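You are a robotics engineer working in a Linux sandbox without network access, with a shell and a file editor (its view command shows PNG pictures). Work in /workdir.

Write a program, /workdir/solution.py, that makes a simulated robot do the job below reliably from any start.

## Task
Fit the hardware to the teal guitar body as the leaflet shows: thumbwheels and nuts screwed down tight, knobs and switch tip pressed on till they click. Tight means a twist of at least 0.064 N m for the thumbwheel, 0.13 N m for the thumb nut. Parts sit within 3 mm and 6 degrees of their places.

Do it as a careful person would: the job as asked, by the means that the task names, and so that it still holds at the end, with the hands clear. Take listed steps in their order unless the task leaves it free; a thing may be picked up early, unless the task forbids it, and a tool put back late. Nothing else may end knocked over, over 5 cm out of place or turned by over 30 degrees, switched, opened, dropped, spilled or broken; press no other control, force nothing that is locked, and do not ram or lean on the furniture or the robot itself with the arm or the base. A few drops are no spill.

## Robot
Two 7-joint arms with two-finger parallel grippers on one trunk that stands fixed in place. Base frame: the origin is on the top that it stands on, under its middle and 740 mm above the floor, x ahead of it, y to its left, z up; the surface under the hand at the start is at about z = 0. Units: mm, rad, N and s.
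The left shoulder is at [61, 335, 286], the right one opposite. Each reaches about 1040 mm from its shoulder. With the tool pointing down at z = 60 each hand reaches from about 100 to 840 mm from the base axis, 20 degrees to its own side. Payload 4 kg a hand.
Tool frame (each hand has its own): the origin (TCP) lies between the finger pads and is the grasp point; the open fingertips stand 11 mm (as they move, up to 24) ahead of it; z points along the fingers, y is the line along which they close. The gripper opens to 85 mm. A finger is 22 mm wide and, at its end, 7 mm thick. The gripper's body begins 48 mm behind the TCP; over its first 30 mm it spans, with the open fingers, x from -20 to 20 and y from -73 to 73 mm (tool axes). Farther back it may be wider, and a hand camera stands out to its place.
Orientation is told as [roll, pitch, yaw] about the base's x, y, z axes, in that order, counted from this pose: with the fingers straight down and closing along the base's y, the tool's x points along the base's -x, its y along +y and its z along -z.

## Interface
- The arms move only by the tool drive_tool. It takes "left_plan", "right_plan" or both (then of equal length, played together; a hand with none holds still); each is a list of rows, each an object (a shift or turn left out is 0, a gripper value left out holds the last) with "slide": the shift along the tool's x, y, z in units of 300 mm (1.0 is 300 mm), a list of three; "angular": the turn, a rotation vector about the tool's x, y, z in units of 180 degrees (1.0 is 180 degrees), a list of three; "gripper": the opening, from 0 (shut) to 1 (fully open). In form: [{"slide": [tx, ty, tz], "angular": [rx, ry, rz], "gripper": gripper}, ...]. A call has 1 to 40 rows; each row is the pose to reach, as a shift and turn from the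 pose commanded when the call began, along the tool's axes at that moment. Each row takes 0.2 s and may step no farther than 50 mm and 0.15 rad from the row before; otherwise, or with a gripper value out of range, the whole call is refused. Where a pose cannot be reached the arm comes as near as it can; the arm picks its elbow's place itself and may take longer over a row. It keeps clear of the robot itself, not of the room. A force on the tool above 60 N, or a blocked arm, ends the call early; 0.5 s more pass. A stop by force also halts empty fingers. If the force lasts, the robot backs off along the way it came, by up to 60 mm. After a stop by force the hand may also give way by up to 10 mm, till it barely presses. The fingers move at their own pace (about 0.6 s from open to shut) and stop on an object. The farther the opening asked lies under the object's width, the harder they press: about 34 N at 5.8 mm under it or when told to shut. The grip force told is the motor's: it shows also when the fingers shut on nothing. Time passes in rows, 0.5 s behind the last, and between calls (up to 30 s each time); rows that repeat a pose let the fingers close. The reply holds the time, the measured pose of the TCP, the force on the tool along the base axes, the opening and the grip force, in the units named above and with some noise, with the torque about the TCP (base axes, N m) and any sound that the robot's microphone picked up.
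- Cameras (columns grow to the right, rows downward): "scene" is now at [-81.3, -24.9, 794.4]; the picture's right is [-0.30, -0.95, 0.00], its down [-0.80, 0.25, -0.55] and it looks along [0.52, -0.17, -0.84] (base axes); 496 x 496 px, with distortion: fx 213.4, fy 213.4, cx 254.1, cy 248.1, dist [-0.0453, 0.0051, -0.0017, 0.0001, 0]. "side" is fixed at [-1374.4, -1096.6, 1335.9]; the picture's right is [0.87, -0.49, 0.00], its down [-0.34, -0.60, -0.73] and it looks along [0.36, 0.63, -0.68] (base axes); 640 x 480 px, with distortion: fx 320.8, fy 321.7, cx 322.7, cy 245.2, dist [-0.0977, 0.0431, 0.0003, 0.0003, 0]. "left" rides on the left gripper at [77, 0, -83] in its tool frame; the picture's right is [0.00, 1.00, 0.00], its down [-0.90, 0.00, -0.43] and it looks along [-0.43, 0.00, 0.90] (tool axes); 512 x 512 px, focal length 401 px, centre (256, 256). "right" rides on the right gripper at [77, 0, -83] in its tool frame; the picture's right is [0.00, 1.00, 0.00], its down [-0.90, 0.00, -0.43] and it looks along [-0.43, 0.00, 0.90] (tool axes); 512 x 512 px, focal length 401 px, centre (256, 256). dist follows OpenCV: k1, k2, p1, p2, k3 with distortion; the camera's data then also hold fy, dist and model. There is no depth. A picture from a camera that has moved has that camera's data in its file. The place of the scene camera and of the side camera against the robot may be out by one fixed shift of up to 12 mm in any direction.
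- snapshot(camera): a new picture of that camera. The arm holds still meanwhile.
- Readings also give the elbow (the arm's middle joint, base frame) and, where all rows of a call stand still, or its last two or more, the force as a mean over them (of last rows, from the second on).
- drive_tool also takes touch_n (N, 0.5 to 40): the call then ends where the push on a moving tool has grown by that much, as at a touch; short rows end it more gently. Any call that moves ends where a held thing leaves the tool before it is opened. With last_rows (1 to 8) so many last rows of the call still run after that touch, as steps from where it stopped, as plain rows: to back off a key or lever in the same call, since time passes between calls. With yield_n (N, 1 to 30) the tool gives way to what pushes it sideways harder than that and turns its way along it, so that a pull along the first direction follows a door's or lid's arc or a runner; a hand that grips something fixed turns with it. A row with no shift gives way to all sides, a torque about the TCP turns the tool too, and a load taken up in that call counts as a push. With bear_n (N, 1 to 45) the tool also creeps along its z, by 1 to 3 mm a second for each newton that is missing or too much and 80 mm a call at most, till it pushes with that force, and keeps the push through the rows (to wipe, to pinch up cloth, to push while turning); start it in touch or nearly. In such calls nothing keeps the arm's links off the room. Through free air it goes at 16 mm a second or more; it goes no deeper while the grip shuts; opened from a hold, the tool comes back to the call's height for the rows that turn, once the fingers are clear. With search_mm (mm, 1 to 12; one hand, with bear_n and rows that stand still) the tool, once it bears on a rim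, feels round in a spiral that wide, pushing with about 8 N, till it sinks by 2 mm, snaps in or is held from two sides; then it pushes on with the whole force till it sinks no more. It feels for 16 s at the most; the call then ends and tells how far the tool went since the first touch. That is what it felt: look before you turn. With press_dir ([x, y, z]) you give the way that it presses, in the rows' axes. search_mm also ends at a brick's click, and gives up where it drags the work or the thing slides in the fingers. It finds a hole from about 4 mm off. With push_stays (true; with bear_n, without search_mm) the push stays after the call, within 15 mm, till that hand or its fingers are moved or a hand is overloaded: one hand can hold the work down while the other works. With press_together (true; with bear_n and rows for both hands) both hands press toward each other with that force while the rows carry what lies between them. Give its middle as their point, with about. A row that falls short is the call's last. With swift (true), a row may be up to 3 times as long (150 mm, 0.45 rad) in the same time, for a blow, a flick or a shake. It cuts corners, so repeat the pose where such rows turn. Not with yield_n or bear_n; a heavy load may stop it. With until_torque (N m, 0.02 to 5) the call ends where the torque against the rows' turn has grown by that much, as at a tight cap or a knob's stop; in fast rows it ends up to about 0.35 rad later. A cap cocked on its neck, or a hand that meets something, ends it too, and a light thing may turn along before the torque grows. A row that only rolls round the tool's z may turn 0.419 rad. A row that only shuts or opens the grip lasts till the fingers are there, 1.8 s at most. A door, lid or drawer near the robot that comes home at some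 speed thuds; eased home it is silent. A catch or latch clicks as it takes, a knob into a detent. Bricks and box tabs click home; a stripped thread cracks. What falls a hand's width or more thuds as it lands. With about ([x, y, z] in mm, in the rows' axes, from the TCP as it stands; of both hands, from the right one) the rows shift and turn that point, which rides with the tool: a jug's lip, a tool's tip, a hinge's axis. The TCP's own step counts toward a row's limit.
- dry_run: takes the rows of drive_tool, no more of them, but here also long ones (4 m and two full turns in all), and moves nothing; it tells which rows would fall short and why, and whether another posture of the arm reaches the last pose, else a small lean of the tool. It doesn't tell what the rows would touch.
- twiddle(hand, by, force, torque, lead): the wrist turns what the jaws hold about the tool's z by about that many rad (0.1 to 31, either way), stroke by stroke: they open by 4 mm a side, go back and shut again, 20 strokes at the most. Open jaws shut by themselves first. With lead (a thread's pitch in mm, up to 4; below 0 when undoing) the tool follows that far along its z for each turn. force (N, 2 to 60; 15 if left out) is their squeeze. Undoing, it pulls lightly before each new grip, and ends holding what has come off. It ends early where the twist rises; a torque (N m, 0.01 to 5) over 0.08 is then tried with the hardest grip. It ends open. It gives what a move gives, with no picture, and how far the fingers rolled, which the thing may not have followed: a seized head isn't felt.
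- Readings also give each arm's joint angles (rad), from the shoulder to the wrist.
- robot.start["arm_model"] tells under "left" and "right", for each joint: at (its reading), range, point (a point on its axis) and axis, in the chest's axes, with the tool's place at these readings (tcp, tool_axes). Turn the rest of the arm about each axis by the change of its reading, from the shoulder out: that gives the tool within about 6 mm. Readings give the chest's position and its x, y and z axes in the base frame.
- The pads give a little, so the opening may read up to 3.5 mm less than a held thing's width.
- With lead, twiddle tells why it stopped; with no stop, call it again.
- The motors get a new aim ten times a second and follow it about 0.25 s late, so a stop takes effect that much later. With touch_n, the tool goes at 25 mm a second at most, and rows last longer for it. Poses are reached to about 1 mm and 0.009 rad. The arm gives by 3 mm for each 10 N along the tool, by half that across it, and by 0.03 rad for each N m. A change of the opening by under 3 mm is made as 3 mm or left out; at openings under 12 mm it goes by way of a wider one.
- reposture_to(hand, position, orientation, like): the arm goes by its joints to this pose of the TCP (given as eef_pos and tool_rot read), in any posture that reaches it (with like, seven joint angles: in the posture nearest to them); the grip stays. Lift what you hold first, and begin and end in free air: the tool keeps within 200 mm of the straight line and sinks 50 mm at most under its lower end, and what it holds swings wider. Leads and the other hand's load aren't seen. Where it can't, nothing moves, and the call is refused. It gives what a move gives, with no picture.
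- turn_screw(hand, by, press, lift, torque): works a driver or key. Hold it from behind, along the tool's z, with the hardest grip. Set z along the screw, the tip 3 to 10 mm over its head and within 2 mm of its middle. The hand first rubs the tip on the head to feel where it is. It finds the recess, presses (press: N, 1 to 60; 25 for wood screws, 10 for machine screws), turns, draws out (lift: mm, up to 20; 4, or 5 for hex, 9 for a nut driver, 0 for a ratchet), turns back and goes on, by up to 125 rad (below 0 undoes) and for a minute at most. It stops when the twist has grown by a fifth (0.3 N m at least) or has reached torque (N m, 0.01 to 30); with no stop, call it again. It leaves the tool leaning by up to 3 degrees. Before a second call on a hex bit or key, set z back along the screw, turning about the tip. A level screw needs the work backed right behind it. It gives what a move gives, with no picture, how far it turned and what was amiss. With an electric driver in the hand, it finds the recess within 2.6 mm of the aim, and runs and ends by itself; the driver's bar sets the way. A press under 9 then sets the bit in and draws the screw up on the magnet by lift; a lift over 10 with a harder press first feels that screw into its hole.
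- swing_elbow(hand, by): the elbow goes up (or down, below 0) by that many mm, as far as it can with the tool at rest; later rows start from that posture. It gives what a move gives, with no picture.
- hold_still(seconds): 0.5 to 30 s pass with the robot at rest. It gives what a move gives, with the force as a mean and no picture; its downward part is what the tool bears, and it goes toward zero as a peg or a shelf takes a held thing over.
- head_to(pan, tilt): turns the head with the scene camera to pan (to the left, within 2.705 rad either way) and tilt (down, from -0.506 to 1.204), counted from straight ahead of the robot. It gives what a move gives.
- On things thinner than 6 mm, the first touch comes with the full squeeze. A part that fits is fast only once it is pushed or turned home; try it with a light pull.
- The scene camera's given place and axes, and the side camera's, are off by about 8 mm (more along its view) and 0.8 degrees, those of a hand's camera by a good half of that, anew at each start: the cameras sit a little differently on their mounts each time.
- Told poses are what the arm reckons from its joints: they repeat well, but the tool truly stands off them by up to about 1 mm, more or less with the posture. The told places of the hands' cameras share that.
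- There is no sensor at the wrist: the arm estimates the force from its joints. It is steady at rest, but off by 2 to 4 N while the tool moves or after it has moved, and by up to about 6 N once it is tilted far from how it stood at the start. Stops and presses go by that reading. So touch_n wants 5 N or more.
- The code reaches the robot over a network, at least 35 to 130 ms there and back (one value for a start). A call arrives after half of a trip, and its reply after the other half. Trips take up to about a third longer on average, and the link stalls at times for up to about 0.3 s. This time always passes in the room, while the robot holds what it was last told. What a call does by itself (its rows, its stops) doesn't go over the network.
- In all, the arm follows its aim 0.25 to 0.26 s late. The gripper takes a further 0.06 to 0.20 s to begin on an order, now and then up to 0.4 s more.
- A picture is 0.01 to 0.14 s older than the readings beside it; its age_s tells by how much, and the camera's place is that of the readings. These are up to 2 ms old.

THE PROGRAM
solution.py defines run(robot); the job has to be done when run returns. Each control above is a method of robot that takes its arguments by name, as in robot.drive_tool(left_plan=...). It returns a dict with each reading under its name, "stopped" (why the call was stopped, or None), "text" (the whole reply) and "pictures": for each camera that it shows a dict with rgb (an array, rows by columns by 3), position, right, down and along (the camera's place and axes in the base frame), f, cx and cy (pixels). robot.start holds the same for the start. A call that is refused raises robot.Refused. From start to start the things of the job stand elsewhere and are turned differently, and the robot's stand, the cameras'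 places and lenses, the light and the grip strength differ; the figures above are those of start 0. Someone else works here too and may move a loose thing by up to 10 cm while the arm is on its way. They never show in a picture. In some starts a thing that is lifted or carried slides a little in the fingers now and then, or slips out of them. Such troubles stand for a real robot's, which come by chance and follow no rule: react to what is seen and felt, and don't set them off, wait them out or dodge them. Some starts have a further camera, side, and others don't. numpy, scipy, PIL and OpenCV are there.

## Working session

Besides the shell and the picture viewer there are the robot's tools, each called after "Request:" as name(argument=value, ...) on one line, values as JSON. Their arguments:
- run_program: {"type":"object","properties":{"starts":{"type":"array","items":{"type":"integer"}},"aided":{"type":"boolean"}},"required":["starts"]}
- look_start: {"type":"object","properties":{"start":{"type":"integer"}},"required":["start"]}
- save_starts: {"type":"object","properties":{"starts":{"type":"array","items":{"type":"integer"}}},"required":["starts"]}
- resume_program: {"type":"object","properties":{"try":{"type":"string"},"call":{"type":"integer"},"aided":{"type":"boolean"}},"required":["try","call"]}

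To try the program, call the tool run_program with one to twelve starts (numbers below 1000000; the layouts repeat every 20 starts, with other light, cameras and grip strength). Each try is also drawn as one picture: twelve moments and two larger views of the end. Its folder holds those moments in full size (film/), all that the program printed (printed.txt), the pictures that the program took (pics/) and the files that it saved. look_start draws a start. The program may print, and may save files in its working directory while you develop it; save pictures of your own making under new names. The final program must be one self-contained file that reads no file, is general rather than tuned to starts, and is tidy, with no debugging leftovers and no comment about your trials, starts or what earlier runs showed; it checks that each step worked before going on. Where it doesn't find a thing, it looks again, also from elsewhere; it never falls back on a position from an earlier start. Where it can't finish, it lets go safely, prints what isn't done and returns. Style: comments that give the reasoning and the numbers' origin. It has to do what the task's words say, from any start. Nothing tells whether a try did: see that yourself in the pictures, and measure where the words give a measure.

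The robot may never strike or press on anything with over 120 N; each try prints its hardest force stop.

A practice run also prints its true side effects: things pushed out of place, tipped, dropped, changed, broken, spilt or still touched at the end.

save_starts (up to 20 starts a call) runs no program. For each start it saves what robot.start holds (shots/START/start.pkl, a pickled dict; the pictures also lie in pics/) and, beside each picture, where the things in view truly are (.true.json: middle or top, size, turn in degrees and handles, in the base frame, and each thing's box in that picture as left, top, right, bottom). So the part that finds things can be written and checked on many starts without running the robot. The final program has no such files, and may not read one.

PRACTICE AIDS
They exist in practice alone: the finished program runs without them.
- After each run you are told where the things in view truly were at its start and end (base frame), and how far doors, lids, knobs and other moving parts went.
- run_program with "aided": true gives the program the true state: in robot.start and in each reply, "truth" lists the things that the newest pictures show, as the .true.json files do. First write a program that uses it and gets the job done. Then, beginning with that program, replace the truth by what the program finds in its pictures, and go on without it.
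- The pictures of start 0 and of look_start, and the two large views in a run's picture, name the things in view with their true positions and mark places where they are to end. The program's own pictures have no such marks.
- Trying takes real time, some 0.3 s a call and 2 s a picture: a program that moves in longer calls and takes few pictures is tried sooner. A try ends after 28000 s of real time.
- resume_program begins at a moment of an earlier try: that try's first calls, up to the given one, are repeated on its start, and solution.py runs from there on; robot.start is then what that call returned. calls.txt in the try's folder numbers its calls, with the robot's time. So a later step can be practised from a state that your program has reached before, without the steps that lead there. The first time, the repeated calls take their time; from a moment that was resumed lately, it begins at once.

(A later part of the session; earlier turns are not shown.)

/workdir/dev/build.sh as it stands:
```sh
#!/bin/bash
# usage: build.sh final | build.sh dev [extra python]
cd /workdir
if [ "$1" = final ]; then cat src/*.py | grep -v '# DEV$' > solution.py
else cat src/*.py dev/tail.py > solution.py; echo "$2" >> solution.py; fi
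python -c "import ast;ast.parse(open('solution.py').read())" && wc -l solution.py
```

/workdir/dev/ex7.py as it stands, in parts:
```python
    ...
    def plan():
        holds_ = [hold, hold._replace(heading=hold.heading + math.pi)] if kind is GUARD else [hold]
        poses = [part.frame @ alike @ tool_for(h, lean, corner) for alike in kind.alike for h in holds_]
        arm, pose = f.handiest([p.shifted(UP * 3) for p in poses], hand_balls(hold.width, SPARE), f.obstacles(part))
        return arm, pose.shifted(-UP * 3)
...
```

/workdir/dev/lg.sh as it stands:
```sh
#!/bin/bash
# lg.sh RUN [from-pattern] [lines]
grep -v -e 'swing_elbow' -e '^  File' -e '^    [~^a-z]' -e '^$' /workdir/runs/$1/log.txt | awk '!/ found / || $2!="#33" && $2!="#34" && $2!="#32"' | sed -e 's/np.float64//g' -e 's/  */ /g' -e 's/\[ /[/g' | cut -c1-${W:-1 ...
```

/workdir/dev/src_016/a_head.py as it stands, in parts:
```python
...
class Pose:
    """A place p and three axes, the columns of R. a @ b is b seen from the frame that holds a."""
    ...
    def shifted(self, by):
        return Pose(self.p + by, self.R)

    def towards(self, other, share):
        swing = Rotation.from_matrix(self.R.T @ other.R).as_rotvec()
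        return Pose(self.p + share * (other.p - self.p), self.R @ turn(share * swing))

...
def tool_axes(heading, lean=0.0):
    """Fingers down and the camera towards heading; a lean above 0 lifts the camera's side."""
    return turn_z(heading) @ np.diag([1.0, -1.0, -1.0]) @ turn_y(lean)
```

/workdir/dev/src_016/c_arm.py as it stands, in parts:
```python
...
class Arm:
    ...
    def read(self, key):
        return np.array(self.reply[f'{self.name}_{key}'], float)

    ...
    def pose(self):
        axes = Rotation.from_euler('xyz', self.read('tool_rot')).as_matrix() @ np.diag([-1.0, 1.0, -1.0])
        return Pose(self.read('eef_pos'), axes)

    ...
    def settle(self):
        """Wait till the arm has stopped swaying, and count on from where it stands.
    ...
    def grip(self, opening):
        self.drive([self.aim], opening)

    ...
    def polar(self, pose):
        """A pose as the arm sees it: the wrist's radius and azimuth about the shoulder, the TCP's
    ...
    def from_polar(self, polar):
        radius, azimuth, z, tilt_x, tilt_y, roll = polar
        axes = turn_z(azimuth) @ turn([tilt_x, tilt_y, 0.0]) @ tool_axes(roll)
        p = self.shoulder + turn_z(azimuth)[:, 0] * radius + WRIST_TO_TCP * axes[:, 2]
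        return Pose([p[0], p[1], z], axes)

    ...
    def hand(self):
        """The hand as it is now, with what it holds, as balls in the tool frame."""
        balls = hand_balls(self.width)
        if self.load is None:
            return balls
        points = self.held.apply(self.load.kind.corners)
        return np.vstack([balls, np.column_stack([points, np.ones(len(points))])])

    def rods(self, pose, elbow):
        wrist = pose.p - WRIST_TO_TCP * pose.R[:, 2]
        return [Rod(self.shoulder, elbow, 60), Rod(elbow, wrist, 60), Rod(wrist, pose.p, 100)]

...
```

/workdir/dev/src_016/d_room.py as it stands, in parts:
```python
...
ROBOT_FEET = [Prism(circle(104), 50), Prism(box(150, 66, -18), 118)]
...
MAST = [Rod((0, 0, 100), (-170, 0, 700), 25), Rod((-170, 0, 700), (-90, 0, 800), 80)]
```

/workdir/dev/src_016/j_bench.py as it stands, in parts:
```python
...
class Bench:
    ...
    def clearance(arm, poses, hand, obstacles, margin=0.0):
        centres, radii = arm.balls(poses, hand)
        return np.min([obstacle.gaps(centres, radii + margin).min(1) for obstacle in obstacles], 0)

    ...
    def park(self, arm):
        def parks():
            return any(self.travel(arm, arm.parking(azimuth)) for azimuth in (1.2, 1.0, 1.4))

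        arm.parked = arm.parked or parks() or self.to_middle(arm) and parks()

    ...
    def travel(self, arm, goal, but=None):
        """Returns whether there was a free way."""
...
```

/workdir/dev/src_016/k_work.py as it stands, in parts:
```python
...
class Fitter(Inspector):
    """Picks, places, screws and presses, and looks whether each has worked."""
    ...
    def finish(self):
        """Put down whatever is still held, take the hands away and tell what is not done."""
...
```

```bash
cd /workdir; W=260 dev/lg.sh 016_start39 | awk '/--- bridge \[/{p=1} /--- spacer/{p=0} p' | head -70; W=260 dev/lg.sh 016_start37 | awk '/--- thumbwheel/{p=1} /--- bridge/{p=0} p' | grep -v twiddle | head -60
```

```text
 871 #53 --- bridge [-41. 0. 10.]
 871 #53 move bridge right cost 4.3 w 14.0 lean 0.6 from [86.98 448.9 4.5 ] to [299.23 104.46 55.76]
 879 #53 no way right [145.21 418.73 57.72]
 898 #54 dry run: right hand would fall short: row 4, 5, 6, 7, 8 (row 4: the arm would meet the robot's body; short by 13.0 mm and 0.0 rad; no clear posture reaches the last pose from here)
 898 #54 dry run: right hand would fall short: row 4, 5, 6, 7, 8 (row 4: the arm would meet the robot's body; short by 13.0 mm and 0.0 rad; no clear posture reaches the last pose from here)
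 898 #54 dry run: right hand would fall short: row 4, 5, 6, 7, 8 (row 4: the arm would meet the robot's body; short by 6.0 mm and 0.0 rad; no clear posture reaches the last pose from here)
 898 #54 dry run: right hand would fall short: row 6, 7, 8, 9, 10 (row 6: the arm would meet the robot's body; short by 13.0 mm and 0.0 rad; no clear posture reaches the last pose from here)
 898 #54 dry run: right hand would fall short: row 6, 7, 8, 9, 10 (row 6: the arm would meet the robot's body; short by 13.0 mm and 0.0 rad; no clear posture reaches the last pose from here)
 898 #54 dry run: right hand would fall short: row 6, 7, 8, 9, 10 (row 6: the arm would meet the robot's body; short by 6.0 mm and 0.0 rad; no clear posture reaches the last pose from here)
 898 #54 dry run: right hand would fall short: row 7, 8, 9, 10, 11 (row 7: the arm would meet the robot's body; short by 16.0 mm and 0.0 rad; no clear posture reaches the last pose from here)
 898 #54 dry run: right hand would fall short: row 6, 7, 8, 9, 10, 11 (row 6: the arm would meet the robot's body; short by 18.0 mm and 0.0 rad; no clear posture reaches the last pose from here)
 898 #54 dry run: right hand would fall short: row 7, 8, 9, 10, 11, 12 (row 7: the arm would meet the robot's body; short by 19.0 mm and 0.0 rad; no clear posture reaches the last pose from here)
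 898 #54 dry run: right hand would fall short: row 8, 9, 10, 11, 12, 13 (row 8: the arm would meet the robot's body; short by 5.0 mm and 0.0 rad; no clear posture reaches the last pose from here)
 898 #54 dry run: right hand would fall short: row 8, 9, 10, 11, 12, 13 (row 8: the arm would meet the robot's body; short by 5.0 mm and 0.0 rad; no clear posture reaches the last pose from here)
 898 #54 dry run: right hand would fall short: row 8, 9, 10, 11, 12, 13 (row 8: the arm would meet the robot's body; short by 5.0 mm and 0.0 rad; no clear posture reaches the last pose from here)
 898 #54 no way right [96.38 444.03 52.72]
 906 #54 dry run: right hand would fall short: row 22, 23, 24, 25, 26, 27 (row 22: the arm would meet the robot's body; short by 20.0 mm and 0.105 rad; no clear posture reaches the last pose from here)
 906 #54 no way right [96.38 444.03 52.72]
 906 #54 TROUBLE the right arm has no free way to [96. 444. 53.]
 910 #54 --- bridge [-41. 0. 10.]
 910 #54 move bridge right cost 5.03 w 14.0 lean 0.6 from [86.98 448.9 4.5 ] to [299.23 104.46 55.76]
 925 #56 loose bridge at [87.62 447.66 4.6 ] off [0.63 -1.24 0.1 ] -0.0 match 0.88 paint 1.0
 925 #56 dry run: right hand would fall short: row 2, 3, 4 (row 2: the arm would meet the robot's body; short by 9.0 mm and 0.0 rad; another posture of the arm reaches the last pose)
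 925 #56 TROUBLE the right arm does not get down to the bridge
 930 #56 --- bridge [-41. 0. 10.]
 930 #56 move bridge right cost 4.9 w 14.0 lean 0.6 from [87.62 447.66 4.6 ] to [299.23 104.46 55.76]
 936 #57 dry run: right hand would fall short: row 3, 4, 5, 6, 7, 8 (row 3: the arm would meet the robot's body; short by 9.0 mm and 0.0 rad; no clear posture reaches the last pose from here)
 936 #57 dry run: right hand would fall short: row 3, 4, 5, 6, 7, 8 (row 3: the arm would meet the robot's body; short by 9.0 mm and 0.0 rad; no clear posture reaches the last pose from here)
 936 #57 dry run: right hand would fall short: row 4, 5, 6, 7, 8 (row 4: the arm would meet the robot's body; short by 18.0 mm and 0.0 rad; no clear posture reaches the last pose from here)
 936 #57 dry run: right hand would fall short: row 5, 6, 7, 8, 9, 10 (row 5: the arm would meet the robot's body; short by 10.0 mm and 0.0 rad; no clear posture reaches the last pose from here)
 936 #57 dry run: right hand would fall short: row 5, 6, 7, 8, 9, 10 (row 5: the arm would meet the robot's body; short by 20.0 mm and 0.0 rad; no clear posture reaches the last pose from here)
 936 #57 dry run: right hand would fall short: row 5, 6, 7, 8, 9, 10 (row 5: the arm would meet the robot's body; short by 8.0 mm and 0.0 rad; no clear posture reaches the last pose from here)
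 936 #57 dry run: right hand would fall short: row 6, 7, 8, 9, 10, 11 (row 6: the arm would meet the robot's body; short by 12.0 mm and 0.0 rad; no clear posture reaches the last pose from here)
 936 #57 dry run: right hand would fall short: row 8, 9, 10, 11, 12, 13 (row 8: the arm would meet the robot's body; short by 34.0 mm and 0.0 rad; no clear posture reaches the last pose from here)
 936 #57 dry run: right hand would fall short: row 8, 9, 10, 11, 12, 13 (row 8: the arm would meet the robot's body; short by 34.0 mm and 0.0 rad; no clear posture reaches the last pose from here)
 936 #57 dry run: right hand would fall short: row 8, 9, 10, 11, 12, 13 (row 8: the arm would meet the robot's body; short by 34.0 mm and 0.0 rad; no clear posture reaches the last pose from here)
 936 #57 no way right [81.03 451.08 52.82]
 944 #57 no way right [81.03 451.08 52.82]
 944 #57 TROUBLE the right arm has no free way to [81. 451. 53.]
 948 #57 --- bridge [-41. 0. 10.]
 948 #57 move bridge right cost 5.61 w 14.0 lean 0.6 from [87.62 447.66 4.6 ] to [299.23 104.46 55.76]
 955 #58 dry run: right hand would fall short: row 4, 5, 6, 7, 8 (row 4: the arm would meet the robot's body; short by 12.0 mm and 0.0 rad; no clear posture reaches the last pose from here)
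 955 #58 dry run: right hand would fall short: row 4, 5, 6, 7, 8 (row 4: the arm would meet the robot's body; short by 12.0 mm and 0.0 rad; no clear posture reaches the last pose from here)
 955 #58 dry run: right hand would fall short: row 4, 5, 6, 7, 8 (row 4: the arm would meet the robot's body; short by 6.0 mm and 0.0 rad; no clear posture reaches the last pose from here)
 955 #58 dry run: right hand would fall short: row 6, 7, 8, 9, 10 (row 6: the arm would meet the robot's body; short by 12.0 mm and 0.0 rad; no clear posture reaches the last pose from here)
 955 #58 dry run: right hand would fall short: row 6, 7, 8, 9, 10 (row 6: the arm would meet the robot's body; short by 12.0 mm and 0.0 rad; no clear posture reaches the last pose from here)
 955 #58 dry run: right hand would fall short: row 6, 7, 8, 9, 10 (row 6: the arm would meet the robot's body; short by 6.0 mm and 0.0 rad; no clear posture reaches the last pose from here)
 955 #58 dry run: right hand would fall short: row 7, 8, 9, 10, 11, 12 (row 7: the arm would meet the robot's body; short by 12.0 mm and 0.0 rad; no clear posture reaches the last pose from here)
 955 #58 dry run: right hand would fall short: row 7, 8, 9, 10, 11, 12 (row 7: the arm would meet the robot's body; short by 23.0 mm and 0.0 rad; no clear posture reaches the last pose from here)
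 955 #58 dry run: right hand would fall short: row 7, 8, 9, 10, 11, 12 (row 7: the arm would meet the robot's body; short by 19.0 mm and 0.0 rad; no clear posture reaches the last pose from here)
 955 #58 dry run: right hand would fall short: row 8, 9, 10, 11, 12, 13 (row 8: the arm would meet the robot's body; short by 17.0 mm and 0.0 rad; no clear posture reaches the last pose from here)
 955 #58 dry run: right hand would fall short: row 8, 9, 10, 11, 12, 13 (row 8: the arm would meet the robot's body; short by 17.0 mm and 0.0 rad; no clear posture reaches the last pose from here)
 955 #58 dry run: right hand would fall short: row 8, 9, 10, 11, 12, 13 (row 8: the arm would meet the robot's body; short by 17.0 mm and 0.0 rad; no clear posture reaches the last pose from here)
 955 #58 no way right [97. 442.78 52.82]
 963 #58 dry run: right hand would fall short: row 22, 23, 24, 25, 26, 27, 28 (row 22: the arm would meet the robot's body; short by 8.0 mm and 0.035 rad; no clear posture reaches the last pose from here)
 963 #58 no way right [97. 442.78 52.82]
 963 #58 TROUBLE the right arm has no free way to [97. 443. 53.]
 968 #58 --- bridge [-41. 0. 10.]
 968 #58 move bridge right cost 6.4 w 14.0 lean 0.6 from [87.62 447.66 4.6 ] to [299.23 104.46 55.76]
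 977 #59 dry run: right hand would fall short: row 3, 4, 5, 6 (row 3: the arm would meet the robot's body; short by 10.0 mm and 0.0 rad; no clear posture reaches the last pose from here)
 977 #59 dry run: right hand would fall short: row 3, 4, 5, 6 (row 3: the arm would meet the robot's body; short by 10.0 mm and 0.0 rad; no clear posture reaches the last pose from here)
 977 #59 dry run: right hand would fall short: row 4, 5, 6 (row 4: the arm would meet the robot's body; short by 18.0 mm and 0.0 rad; no clear posture reaches the last pose from here)
 977 #59 dry run: right hand would fall short: row 5, 6, 7, 8, 9, 10 (row 5: the arm would meet the robot's body; short by 11.0 mm and 0.0 rad; no clear posture reaches the last pose from here)
 977 #59 dry run: right hand would fall short: row 5, 6, 7, 8, 9, 10 (row 5: the arm would meet the robot's body; short by 21.0 mm and 0.0 rad; no clear posture reaches the last pose from here)
 977 #59 dry run: right hand would fall short: row 5, 6, 7, 8, 9, 10 (row 5: the arm would meet the robot's body; short by 8.0 mm and 0.0 rad; no clear posture reaches the last pose from here)
 977 #59 dry run: right hand would fall short: row 6, 7, 8, 9, 10, 11 (row 6: the arm would meet the robot's body; short by 14.0 mm and 0.0 rad; no clear posture reaches the last pose from here)
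 977 #59 dry run: right hand would fall short: row 8, 9, 10, 11, 12, 13 (row 8: the arm would meet the robot's body; short by 35.0 mm and 0.0 rad; no clear posture reaches the last pose from here)
 977 #59 dry run: right hand would fall short: row 8, 9, 10, 11, 12, 13 (row 8: the arm would meet the robot's body; short by 35.0 mm and 0.0 rad; no clear posture reaches the last pose from here)
 977 #59 dry run: right hand would fall short: row 8, 9, 10, 11, 12, 13 (row 8: the arm would meet the robot's body; short by 35.0 mm and 0.0 rad; no clear posture reaches the last pose from here)
 977 #59 no way right [81.03 451.08 52.82]
 235 #33 --- thumbwheel [-41. -37. 2.]
 235 #33 move thumbwheel left cost 1.04 w 19.16 lean 0.0 from [351.2 492.52 6. ] to [312.65 152.52 47.74]
 273 #35 loose thumbwheel at [351.86 492.45 4.99] off [0.66 -0.07 -1.01] -0.0 match 0.8 paint 1.0
 277 #35 down 0.23 [0.24 0.15 0.23] lift 0.6
 279 #35 shut 18.8 of 19.16 moved [0.14 0.05 0.23] lift -0.4
 291 #37 held thumbwheel [0.1 0.1 0.69] [-0. 0.02 -0. ] [0.9] | [0.14 0.09 0.65] [-0. 0.02 -0. ] [0.9] |
 291 #37 body off [-0.16 0.07 -0.29] 0.06 match [0.68 0.8 ] points 1138
 294 #37 above [-0.58 -0.15 3.55] 0.26 depth wanted 11.8
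 297 #37 drive_tool {'touch_n': 7} -> stopped in row 7 (left hand): the force on the tool changed by as much as was asked; the commanded pose now lies on the row's line, as far along as the tool got | stopped in row 7 (left hand): the force on the tool changed
 298 #37 lowered [0.32 -0.35 -2.15] 0.19 depth 2.15 force [2.1 -1.2 1.3] lift 0.6
 302 #37 drive_tool {'bear_n': 10, 'press_dir': [0.0002882041411964336, -1.4837930622348846e-08, 0.9999999584691857], 'search_mm': 4} -> stopped in row 5 (left hand): it sank and bears again, or is held from two sides; the commanded pose is now the measured on
 303 #37 searched [-0.58 0.35 -14.65] depth 14.65 force [-0.1 0.6 -0.7]
 303 #37 eased depth 14.65 lift -1.4
 314 #39 body off [0.11 -0.02 0.12] -0.01 match [0.71 0.82] points 997
 314 #39 seat thumbwheel off [-0.68 -0.66 2.91] angle 0.0 match [0.6 0.79]
 314 #39 --- thumbwheel [-41. -37. 2.]
 323 #41 body off [-0.05 -0.02 0.12] -0.02 match [0.73 0.81] points 1168
 323 #41 seat thumbwheel off [-0.04 -0.13 4.69] angle 0.0 match [0.7 0.79]
 554 #43 body off [-0.29 -0.07 -0.11] -0.03 match [0.72 0.81] points 1188
 554 #43 seat thumbwheel off [-0.01 -0.04 -0.01] angle 0.0 match [0.63 0.76]
 554 #43 --- thumbwheel [-41. 37. 2.]
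 554 #43 move thumbwheel right cost 2.27 w 19.16 lean -0.3 from [137.05 295.46 4. ] to [386.27 152.41 47.57]
 575 #44 dry run: right hand would fall short: row 5, 6, 7 (row 5: the arm would meet the robot's body; short by 6.0 mm and 0.0 rad; no clear posture reaches the last pose from here; it does with the tool turned by [0.
 575 #44 dry run: right hand would fall short: row 5, 6, 7 (row 5: the arm would meet the robot's body; short by 6.0 mm and 0.0 rad; no clear posture reaches the last pose from here; it does with the tool turned by [0.
 575 #44 dry run: right hand would fall short: row 6, 7, 8 (row 6: the arm would meet the robot's body; short by 5.0 mm and 0.0 rad; no clear posture reaches the last pose from here; it does with the tool turned by [0.
 575 #44 dry run: right hand would fall short: row 5, 6, 7, 8 (row 5: the arm would meet the robot's body; short by 4.0 mm and 0.0 rad; no clear posture reaches the last pose from here; it does with the tool turned by 
 575 #44 dry run: right hand would fall short: row 13, 14, 15, 16 (row 13: the arm would meet the robot's body; short by 4.0 mm and 0.0 rad; no clear posture reaches the last pose from here; it does with the tool turne
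 575 #44 dry run: right hand would fall short: row 8, 9, 10, 11 (row 8: the arm would meet the robot's body; short by 4.0 mm and 0.0 rad; no clear posture reaches the last pose from here; it does with the tool turned b
 575 #44 dry run: right hand would fall short: row 6, 7, 8, 9, 10 (row 6: the arm would meet the other arm; short by 6.0 mm and 0.0 rad; no clear posture reaches the last pose from here; it does with the tool turned by
 575 #44 dry run: right hand would fall short: row 6, 7, 8, 9, 10 (row 6: the arm would meet the other arm; short by 6.0 mm and 0.0 rad; no clear posture reaches the last pose from here; it does with the tool turned by
 575 #44 dry run: right hand would fall short: row 7, 8, 9, 10, 11 (row 7: the arm would meet the other arm; short by 4.0 mm and 0.0 rad; no clear posture reaches the last pose from here; it does with the tool turned b
 575 #44 dry run: right hand would fall short: row 6, 7, 8, 9, 10, 11 (row 6: the arm would meet the other arm; short by 4.0 mm and 0.0 rad; no clear posture reaches the last pose from here; it does with the tool turne
 575 #44 dry run: right hand would fall short: row 15, 16, 17, 18, 19 (row 15: the arm would meet the other arm; short by 12.0 mm and 0.0 rad; no clear posture reaches the last pose from here; it does with the tool tur
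 575 #44 dry run: right hand would fall short: row 10, 11, 12, 13, 14 (row 10: the arm would meet the other arm; short by 11.0 mm and 0.0 rad; no clear posture reaches the last pose from here; it does with the tool tur
 575 #44 no way right [139.57 296.13 54.83]
 579 #44 dry run: right hand would fall short: row 10, 11, 12, 13, 14 (row 10: the arm would meet the other arm; short by 4.0 mm and 0.0 rad; no clear posture reaches the last pose from here; it does with the tool turn
 579 #44 dry run: right hand would fall short: row 10, 11, 12, 13, 14 (row 10: the arm would meet the other arm; short by 4.0 mm and 0.0 rad; no clear posture reaches the last pose from here; it does with the tool turn
 579 #44 dry run: right hand would fall short: row 13, 14, 15, 16, 17 (row 13: the arm would meet the other arm; short by 4.0 mm and 0.017 rad; no clear posture reaches the last pose from here; it does with the tool tu
 579 #44 dry run: right hand would fall short: row 12, 13, 14, 15, 16 (row 12: the arm would meet the other arm; short by 11.0 mm and 0.0 rad; no clear posture reaches the last pose from here; it does with the tool tur
 579 #44 dry run: right hand would fall short: row 15, 16, 17, 18, 19 (row 15: the arm would meet the other arm; short by 11.0 mm and 0.0 rad; no clear posture reaches the last pose from here; it does with the tool tur
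 579 #44 dry run: right hand would fall short: row 12, 13, 14, 15, 16 (row 12: the arm would meet the other arm; short by 12.0 mm and 0.0 rad; no clear posture reaches the last pose from here; it does with the tool tur
 579 #44 no way right [139.57 296.13 54.83]
 579 #44 TROUBLE the right arm has no free way to [140. 296. 55.]
 585 #44 --- thumbwheel [-41. 37. 2.]
 585 #44 move thumbwheel right cost 2.0 w 19.16 lean -0.3 from [137.05 295.46 4. ] to [386.27 152.41 47.57]
 597 #46 loose thumbwheel at [135.96 295.38 3.69] off [-1.09 -0.08 -0.31] -0.0 match 0.82 paint 1.0
 601 #46 down -0.44 [0.33 -0.1 -0.44] lift 2.2
 603 #46 shut 17.6 of 19.16 moved [0.33 -0.2 -0.44] lift 2.2
 616 #48 held thumbwheel [-0.18 0.47 -0.39] [0. 0.11 -0. ] [0.88] | [-0.16 0.44 -0.29] [-0. 1.27 0. ] [0.92] |
 616 #48 body off [-0.03 0.32 0.52] 0.1 match [0.84 0.78] points 897
 620 #48 above [0.44 -0.2 3.54] 0.42 depth wanted 11.8
 623 #48 lowered [0.24 0.2 -12.86] 0.31 depth 12.85 force [-1. -2.1 6.7] lift 4.6
 625 #48 eased depth 12.95 lift 2.8
 638 #50 body off [0.16 0.22 0.23] -0.0 match [0.94 0.8 ] points 597
 638 #50 seat thumbwheel off [-0.26 0.06 4.69] angle 0.0 match [0.73 0.74]
 638 #50 --- thumbwheel [-41. 37. 2.]
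 648 #52 body off [0.05 -0.14 -0.05] -0.12 match [0.83 0.52] points 745
 648 #52 seat thumbwheel off [-0.14 0.25 4.55] angle 0.0 match [0.75 0.73]
 892 #54 body off [0.15 0.09 -0.12] -0.01 match [0.82 0.49] points 739
 892 #54 seat thumbwheel off [0.02 0.31 0.14] angle 0.0 match [0.73 0.73]
```

```bash
cd /workdir; cut -c1-250 runs/016_start34/log.txt | awk '$2=="#69"||$2=="#70"||$2=="#71"' | awk '{k=$3 $4 $5; if (k!=p || c++<2) print; if (k!=p) c=0; p=k}' | head -50; echo; cut -c1-250 runs/016_start29/log.txt | awk '$2=="#87"||$2=="#88"||$2=="#89"' | awk '{k=$3 $4 $5; if (k!=p || c++<2) print; if (k!=p) c=0; p=k}' | head -50
```

```text
  1040 #69 body off [-0.01 -0.04  0.03] -0.03 match [0.43 0.67] points 980
  1040 #69 seat spacer off [-0.41  0.23 -1.11] angle 0.0 match [0.79 0.78]
  1040 #69 --- spacer [-91.  41.   0.]
  1040 #69 move spacer right cost 1.42 w 16.14 lean 0.0 from [ 39.09 213.02   4.  ] to [ 338.98 -146.11   46.04]
  1069 #71 loose spacer at [ 37.55 215.61   3.3 ] off [-1.54  2.59 -0.7 ] 0.0 match 0.9 paint 1.0
  1073 #71 down 0.64 [-0.35  0.19  0.64] lift -1.1
  1075 #71 shut 15.1 of 16.14 moved [-0.15 -0.11  0.24] lift 1.0
  1076 #71    dry run: right hand would fall short: row 2, 3, 4 (row 2: the arm would meet the other arm; short by 8.0 mm and 0.0 rad; another posture of the arm reaches the last pose)
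  1076 #71    dry run: right hand would fall short: row 2, 3, 4 (row 2: the arm would meet the other arm; short by 8.0 mm and 0.0 rad; another posture of the arm reaches the last pose)
  1076 #71    dry run: right hand would fall short: row 2, 3, 4 (row 2: the arm would meet the other arm; short by 8.0 mm and 0.0 rad; another posture of the arm reaches the last pose)
  1076 #71    no way right [ 291.36 -173.98  129.04]
  1076 #71    dry run: right hand would fall short: row 2, 3, 4 (row 2: the arm would meet the other arm; short by 9.0 mm and 0.0 rad; another posture of the arm reaches the last pose)
  1076 #71    dry run: right hand would fall short: row 2, 3, 4 (row 2: the arm would meet the other arm; short by 9.0 mm and 0.0 rad; another posture of the arm reaches the last pose)
  1076 #71    dry run: right hand would fall short: row 2, 3, 4, 5 (row 2: the arm would meet the other arm; short by 9.0 mm and 0.0 rad; another posture of the arm reaches the last pose)
  1076 #71    no way right [ 298.52 -237.35  131.04]
  1076 #71    dry run: right hand would fall short: row 2, 3, 4 (row 2: the arm would meet the other arm; short by 9.0 mm and 0.0 rad; another posture of the arm reaches the last pose)
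  1076 #71    dry run: right hand would fall short: row 2, 3, 4, 5, 6 (row 2: the arm would meet the other arm; short by 9.0 mm and 0.0 rad; another posture of the arm reaches the last pose)
  1076 #71    dry run: right hand would fall short: row 2, 3, 4, 5, 6, 7, 8, 9, 10 (row 2: the arm would meet the other arm; short by 15.0 mm and 0.0 rad; another posture of the arm reaches the last pose)
  1076 #71    no way right [ 298.52 -237.35  131.04]
  1076 #71    dry run: right hand would fall short: row 2, 3, 4 (row 2: the arm would meet the other arm; short by 9.0 mm and 0.0 rad; another posture of the arm reaches the last pose)
  1076 #71    dry run: right hand would fall short: row 2, 3, 4 (row 2: the arm would meet the other arm; short by 9.0 mm and 0.0 rad; another posture of the arm reaches the last pose)
  1076 #71    dry run: right hand would fall short: row 2, 3, 4, 5 (row 2: the arm would meet the other arm; short by 9.0 mm and 0.0 rad; another posture of the arm reaches the last pose)
  1076 #71    no way right [ 298.52 -237.35  131.04]
  1076 #71    dry run: right hand would fall short: row 2, 3, 4 (row 2: the arm would meet the other arm; short by 19.0 mm and 0.0 rad; another posture of the arm reaches the last pose)
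  1076 #71    dry run: right hand would fall short: row 2, 3, 4 (row 2: the arm would meet the other arm; short by 19.0 mm and 0.0 rad; another posture of the arm reaches the last pose)
  1076 #71    dry run: right hand would fall short: row 2, 3, 4 (row 2: the arm would meet the other arm; short by 19.0 mm and 0.0 rad; another posture of the arm reaches the last pose)
  1076 #71    no way right [ 290.21 -122.52  149.04]
  1076 #71    dry run: right hand would fall short: row 2, 3, 4 (row 2: the arm would meet the other arm; short by 9.0 mm and 0.0 rad; another posture of the arm reaches the last pose)
  1076 #71    dry run: right hand would fall short: row 2, 3, 4 (row 2: the arm would meet the other arm; short by 9.0 mm and 0.0 rad; another posture of the arm reaches the last pose)
  1076 #71    dry run: right hand would fall short: row 2, 3, 4, 5 (row 2: the arm would meet the other arm; short by 9.0 mm and 0.0 rad; another posture of the arm reaches the last pose)
  1076 #71    no way right [ 298.52 -237.35  131.04]
  1076 #71    dry run: right hand would fall short: row 2, 3, 4 (row 2: the arm would meet the other arm; short by 9.0 mm and 0.0 rad; another posture of the arm reaches the last pose)
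  1076 #71    dry run: right hand would fall short: row 2, 3, 4, 5, 6 (row 2: the arm would meet the other arm; short by 9.0 mm and 0.0 rad; another posture of the arm reaches the last pose)
  1076 #71    dry run: right hand would fall short: row 2, 3, 4, 5, 6, 7, 8, 9, 10 (row 2: the arm would meet the other arm; short by 15.0 mm and 0.0 rad; another posture of the arm reaches the last pose)
  1076 #71    no way right [ 298.52 -237.35  131.04]
  1076 #71    dry run: right hand would fall short: row 2, 3, 4 (row 2: the arm would meet the other arm; short by 9.0 mm and 0.0 rad; another posture of the arm reaches the last pose)
  1076 #71    dry run: right hand would fall short: row 2, 3, 4 (row 2: the arm would meet the other arm; short by 9.0 mm and 0.0 rad; another posture of the arm reaches the last pose)
  1076 #71    dry run: right hand would fall short: row 2, 3, 4, 5 (row 2: the arm would meet the other arm; short by 9.0 mm and 0.0 rad; another posture of the arm reaches the last pose)
  1076 #71    no way right [ 298.52 -237.35  131.04]
  1076 #71    dry run: right hand would fall short: row 2, 3, 4, 5 (row 2: the arm would meet the other arm; short by 9.0 mm and 0.0 rad; another posture of the arm reaches the last pose)
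  1076 #71    dry run: right hand would fall short: row 2, 3, 4, 5, 6 (row 2: the arm would meet the other arm; short by 9.0 mm and 0.0 rad; another posture of the arm reaches the last pose)
  1076 #71    dry run: right hand would fall short: row 2, 3, 4, 5 (row 2: the arm would meet the other arm; short by 9.0 mm and 0.0 rad; another posture of the arm reaches the last pose)
  1076 #71    no way right [ 291.36 -173.98  164.04]
  1076 #71    dry run: right hand would fall short: row 2, 3, 4 (row 2: the arm would meet the other arm; short by 9.0 mm and 0.0 rad; another posture of the arm reaches the last pose)
  1076 #71    dry run: right hand would fall short: row 2, 3, 4 (row 2: the arm would meet the other arm; short by 9.0 mm and 0.0 rad; another posture of the arm reaches the last pose)
  1076 #71    dry run: right hand would fall short: row 2, 3, 4, 5 (row 2: the arm would meet the other arm; short by 9.0 mm and 0.0 rad; another posture of the arm reaches the last pose)
  1076 #71    no way right [ 298.52 -237.35  131.04]
  1076 #71    dry run: right hand would fall short: row 2, 3, 4 (row 2: the arm would meet the other arm; short by 9.0 mm and 0.0 rad; another posture of the arm reaches the last pose)
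  1076 #71    dry run: right hand would fall short: row 2, 3, 4, 5, 6 (row 2: the arm would meet the other arm; short by 9.0 mm and 0.0 rad; another posture of the arm reaches the last pose)
  1076 #71    dry run: right hand would fall short: row 2, 3, 4, 5, 6, 7, 8, 9, 10 (row 2: the arm would meet the other arm; short by 15.0 mm and 0.0 rad; another posture of the arm reaches the last pose)

  1355 #87 body off [-0.56 -0.08 -0.22] -0.06 match [0.72 0.77] points 1102
  1355 #87 seat thumb nut off [-0.17  0.13 -0.48] angle 0.0 match [0.9  0.88]
  1355 #87 --- thumb nut [-91.  41.  20.]
  1355 #87 move thumb nut right cost 1.56 w 19.16 lean 0.15 from [212.27 377.65   8.  ] to [389.96 102.45  65.6 ]
  1363 #87    no way right [198.37 325.75  66.63]
  1384 #89 loose thumb nut at [211.27 379.47   8.21] off [-1.01  1.82  0.21] 0.0 match 0.88 paint 1.0
  1388 #89 down -0.96 [-0.4  -0.9  -0.96] lift 0.1
  1390 #89 shut 18.9 of 19.16 moved [-0.1  -0.8   0.04] lift 0.7
  1391 #89    no way right [362.71  55.22 131.09]
  1391 #89    no way right [348.98  11.44 130.6 ]
  1391 #89    no way right [348.98  11.44 130.6 ]
  1391 #89    no view
  1391 #89    no way right [390.2  102.86 126.09]
  1391 #89    no way right [348.98  11.44 130.6 ]
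  1391 #89    no way right [348.98  11.44 130.6 ]
  1391 #89 TROUBLE the right arm has no free way to [390. 103. 126.]
  1414 #89 --- thumb nut [-91.  41.  20.]
  1414 #89    no way right [342.75  75.17 131.09]
  1414 #89    no way right [348.98  11.44 130.6 ]
  1414 #89    no way right [348.98  11.44 130.6 ]
  1414 #89    no view
  1414 #89    no way right [390.37 102.69 126.09]
  1414 #89    no way right [348.98  11.44 130.6 ]
  1414 #89    no way right [348.98  11.44 130.6 ]
  1414 #89 TROUBLE the right arm has no free way to [390. 103. 126.]
```

```bash
cd /workdir; for s in 27 31 29; do echo == $s; cut -c1-270 runs/016_start$s/log.txt | grep -E "move |dry run|no way|TROUBLE" | awk '{k=$3 $4 $5; if (k!=p || c++<1) print; if (k!=p) c=0; p=k}' | grep -B1 -A3 -E "dry run|no way" | head -44; done
```

```text
== 27
  1170 #88 move tailpiece left cost 2.01 w 18.0 lean -0.45 from [108.8  -54.94   6.  ] to [ 348.41 -296.8    54.19]
  1202 #90    no way left [ 341.91 -341.82  166.79]
  1202 #90    dry run: left hand would fall short: row 21, 22, 23, 24 (row 21: joint 4 at its end (1 is at the shoulder); short by 10.0 mm and 0.017 rad; no clear posture reaches the last pose from here; it does with the to
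  1202 #90    dry run: left hand would fall short: row 25, 26, 27, 28 (row 25: joint 4 at its end (1 is at the shoulder); short by 8.0 mm and 0.0 rad; no clear posture reaches the last pose from here; it does with the tool 
  1202 #90    no way left [ 348.67 -387.8   131.19]
  1202 #90    dry run: left hand would fall short: row 27, 28, 29, 30 (row 27: joint 4 at its end (1 is at the shoulder); short by 10.0 mm and 0.017 rad; no clear posture reaches the last pose from here; it does with the to
  1202 #90    dry run: left hand would fall short: row 31, 32, 33, 34 (row 31: joint 4 at its end (1 is at the shoulder); short by 9.0 mm and 0.0 rad; no clear posture reaches the last pose from here; it does with the tool 
  1202 #90    no way left [ 348.67 -387.8   131.19]
  1202 #90    dry run: left hand would fall short: row 32, 33, 34, 35 (row 32: joint 4 at its end (1 is at the shoulder); short by 8.0 mm and 0.017 rad; no clear posture reaches the last pose from here; it does with the too
  1202 #90    dry run: left hand would fall short: row 34, 35, 36, 37, 38, 39 (row 34: joint 4 at its end (1 is at the shoulder); short by 18.0 mm and 0.017 rad; no clear posture reaches the last pose from here; it does wit
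  1202 #90    no way left [ 348.67 -387.8   131.19]
  1246 #94 move thumb nut left cost 0.93 w 19.16 lean 0.0 from [239.88 -45.21   8.  ] to [ 311.52 -297.08   62.59]
  1606 #106 move thumb nut right cost 1.18 w 19.16 lean 0.0 from [326.53  41.64   8.  ] to [ 386.9  -292.81   59.99]
  1981 #126 move bridge pickup right cost 0.67 w 70 lean 0.0 from [ 408.07 -832.62   13.  ] to [ 348.58 -386.99   33.93]
--
  4282 #397 move volume knob left cost 0.68 w 25.22 lean 0.0 from [ 118.11 -227.      8.  ] to [ 229.51 -321.21   42.01]
  4296 #398    dry run: left hand would fall short: row 4, 5, 6, 7, 8 (row 4: the arm would meet the other arm; short by 14.0 mm and 0.0 rad; no clear posture reaches the last pose from here; it does with the tool turned by 
  4296 #398    dry run: left hand would fall short: row 4, 5, 6, 7, 8 (row 4: the arm would meet the other arm; short by 17.0 mm and 0.0 rad; no clear posture reaches the last pose from here; it does with the tool turned by 
  4296 #398    no way left [ 118.11 -227.     63.89]
  4296 #398    dry run: left hand would fall short: row 14, 15, 16, 17 (row 14: joint 4 at its end (1 is at the shoulder); short by 7.0 mm and 0.017 rad; no clear posture reaches the last pose from here; it does with the too
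  4296 #398    dry run: left hand would fall short: row 18, 19, 20, 21 (row 18: joint 4 at its end (1 is at the shoulder); short by 4.0 mm and 0.0 rad; no clear posture reaches the last pose from here; it does with the tool 
  4296 #398    no way left [ 345.86 -383.58  125.01]
  4296 #398    dry run: left hand would fall short: row 20, 21, 22 (row 20: joint 4 at its end (1 is at the shoulder); short by 36.0 mm and 0.0 rad; no clear posture reaches the last pose from here; it does with the tool tur
  4296 #398    dry run: left hand would fall short: row 24, 25, 26, 27 (row 24: joint 4 at its end (1 is at the shoulder); short by 4.0 mm and 0.0 rad; no clear posture reaches the last pose from here; it does with the tool 
  4296 #398    no way left [ 345.86 -383.58  125.01]
  4296 #398    dry run: left hand would fall short: row 26, 27, 28 (row 26: joint 4 at its end (1 is at the shoulder); short by 36.0 mm and 0.0 rad; no clear posture reaches the last pose from here; it does with the tool tur
  4296 #398    dry run: left hand would fall short: row 30, 31, 32, 33 (row 30: joint 4 at its end (1 is at the shoulder); short by 4.0 mm and 0.0 rad; no clear posture reaches the last pose from here; it does with the tool 
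  4296 #398    no way left [ 345.86 -383.58  125.01]
  4296 #398 TROUBLE the left arm has no free way to [ 118. -227.   64.]
  4307 #398 move volume knob left cost 0.48 w 25.22 lean 0.0 from [ 118.11 -227.      8.  ] to [ 229.51 -321.21   42.01]
== 31
   441 #59 move thumbwheel right cost 2.77 w 19.16 lean 0.3 from [136.13 408.78   4.24] to [311.61   3.28  47.73]
   463 #60    dry run: right hand would fall short: row 5, 6 (row 5: the arm would meet the robot's body; short by 4.0 mm and 0.0 rad; no clear posture reaches the last pose from here; it does with the tool turned by [0.262
   463 #60    dry run: right hand would fall short: row 5, 6 (row 5: the arm would meet the robot's body; short by 4.0 mm and 0.0 rad; no clear posture reaches the last pose from here; it does with the tool turned by [0.262
   463 #60    no way right [138.39 407.48  55.07]
   470 #60    dry run: right hand would fall short: row 17, 18, 19, 20, 21 (row 17: the arm would meet the robot's body; short by 10.0 mm and 0.035 rad; no clear posture reaches the last pose from here; it does with the too
   470 #60    dry run: right hand would fall short: row 16, 17, 18, 19, 20, 21, 22, 23 (row 16: the arm would meet the other arm; short by 5.0 mm and 0.017 rad; no clear posture reaches the last pose from here; it does with
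   470 #60    no way right [138.39 407.48  55.07]
   470 #60 TROUBLE the right arm has no free way to [138. 407.  55.]
   477 #60 move thumbwheel right cost 3.88 w 19.16 lean -0.45 from [136.13 408.78   4.24] to [311.61   3.28  47.73]
   502 #62 move thumbwheel right cost 3.93 w 19.16 lean -0.45 from [133.15 412.45   4.  ] to [311.61   3.28  47.73]
--
   537 #64 move thumbwheel left cost 2.85 w 19.16 lean -0.45 from [133.68 412.17   4.04] to [311.61   3.28  47.73]
   550 #64    no way right [ 230.31 -768.06  330.  ]
   550 #64    no way right [ 313.94 -725.49  330.  ]
   573 #66 move thumbwheel right cost 4.99 w 19.16 lean 0.45 from [129.75 415.21   4.  ] to [311.61   3.28  47.73]
   594 #66    no way right [183.07 384.43  58.52]
   894 #76 move thumbwheel left cost 5.2 w 8 lean 0.6 from [529.7  117.7    9.58] to [544.   194.33   9.58]
  1081 #100 TROUBLE no thumbwheel is to be seen on the bench
  1159 #112 move thumbwheel left cost 0.58 w 19.16 lean 0.0 from [573.04 234.26   4.  ] to [385.34   2.93  47.38]
== 29
  1355 #87 move thumb nut right cost 1.56 w 19.16 lean 0.15 from [212.27 377.65   8.  ] to [389.96 102.45  65.6 ]
  1363 #87    no way right [198.37 325.75  66.63]
  1391 #89    no way right [362.71  55.22 131.09]
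  1391 #89 TROUBLE the right arm has no free way to [390. 103. 126.]
  1414 #89    no way right [342.75  75.17 131.09]
  1414 #89    no way right [348.98  11.44 130.6 ]
  1414 #89 TROUBLE the right arm has no free way to [390. 103. 126.]
  1449 #90 move thumb nut right cost 0.91 w 19.16 lean 0.0 from [143.99  27.61   6.  ] to [389.96 102.45  65.6 ]
  1740 #100 move bridge pickup right cost 2.08 w 70 lean -0.45 from [ 184.22 -444.79   13.  ] to [348.64  12.3   33.69]
--
  4722 #433 move tone knob right cost 0.55 w 25.22 lean 0.0 from [107.58 211.75   8.  ] to [281.23 159.6   47.57]
  4742 #434    dry run: right hand would fall short: row 5, 6, 7, 8 (row 5: the arm would meet the other arm; short by 6.0 mm and 0.0 rad; no clear posture reaches the last pose from here; it does with the tool turned by [0.
  4742 #434    dry run: right hand would fall short: row 5, 6, 7, 8 (row 5: the arm would meet the other arm; short by 7.0 mm and 0.0 rad; no clear posture reaches the last pose from here; it does with the tool turned by [0.
  4742 #434    no way right [107.58 211.75  63.89]
  4748 #434    dry run: right hand would fall short: row 10, 11, 12, 13, 14 (row 10: the arm would meet the other arm; short by 10.0 mm and 0.0 rad; no clear posture reaches the last pose from here; it does with the tool tur
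  4748 #434    dry run: right hand would fall short: row 11, 12, 13, 14, 15 (row 11: the arm would meet the other arm; short by 11.0 mm and 0.0 rad; no clear posture reaches the last pose from here; it does with the tool tur
  4748 #434    no way right [107.58 211.75  63.89]
  4748 #434 TROUBLE the right arm has no free way to [108. 212.  64.]
  4755 #434 move tone knob right cost 0.3 w 25.22 lean 0.0 from [107.58 211.75   8.  ] to [281.23 159.6   47.57]
  4814 #440 move volume knob left cost 0.51 w 25.22 lean 0.0 from [551.6  360.82   8.  ] to [250.69  25.37  48.16]
```

```bash
cd /workdir; cat > dev/ex8.py <<'EOF'

def run(robot):
    f = Fitter(robot)
    key = int(abs(robot.start['left_eef_pos'][0]) * 10 + abs(robot.start['right_eef_pos'][1]) * 1000)
    rng = np.random.default_rng(key)
    out = []
    for arm in f.arms:
        other = f.other(arm)
        for a in f.arms: f.park(a)
        f.travel(arm, arm.from_polar([430, -arm.side * 0.5, 310, 0, 0, 0]))
        arm.grip(30); arm.settle()
        obstacles = ROBOT_FEET + MAST + other.rods(other.pose, other.read('elbow'))
        n = 0
        while n < 260:
            goal = Pose((rng.uniform(-10, 200), rng.uniform(-480, 480), rng.uniform(22, 110)), tool_axes(rng.uniform(0, 6.28), rng.choice([0, 0, 0, .15, -.15, .3, -.3, .45, -.45, .6, .75, .9])))
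            a = rng.uniform(-1, 1)
            start = goal.shifted(160 * np.array([math.cos(a), math.sin(a), 0]))
            line = [start.towards(goal, s) for s in np.linspace(0, 1, 21)]
            if max(map(arm.strain, line)) == math.inf: continue
            gaps = f.clearance(arm, line, arm.hand(), obstacles)
            if gaps[0] < 11.9 or f.clearance(arm, line[:1], arm.hand(), obstacles, 30)[0] < 0 or f.clearance(arm, line, arm.hand(), obstacles, 15).min() > 0: continue
            p0, p1 = arm.polar(arm.aim), arm.polar(start)
            lead = [arm.from_polar(p0 + s * (p1 - p0)) for s in np.linspace(0, 1, 16)[1:-1]]
            try: text = robot.dry_run(**arm.plan(lead + line))['text']
            except robot.Refused as e: text = 'refused ' + str(e)
            n += 1
            out.append(dict(arm=arm.name, start=(start.p, start.R), goal=(goal.p, goal.R), text=text, other=(other.pose.p, other.pose.R, other.read('elbow'))))
        pickle.dump(out, open('dry.pkl', 'wb'))
    f.finish()
EOF
dev/build.sh dev "$(cat dev/ex8.py)"
```

```text
2386 solution.py
```

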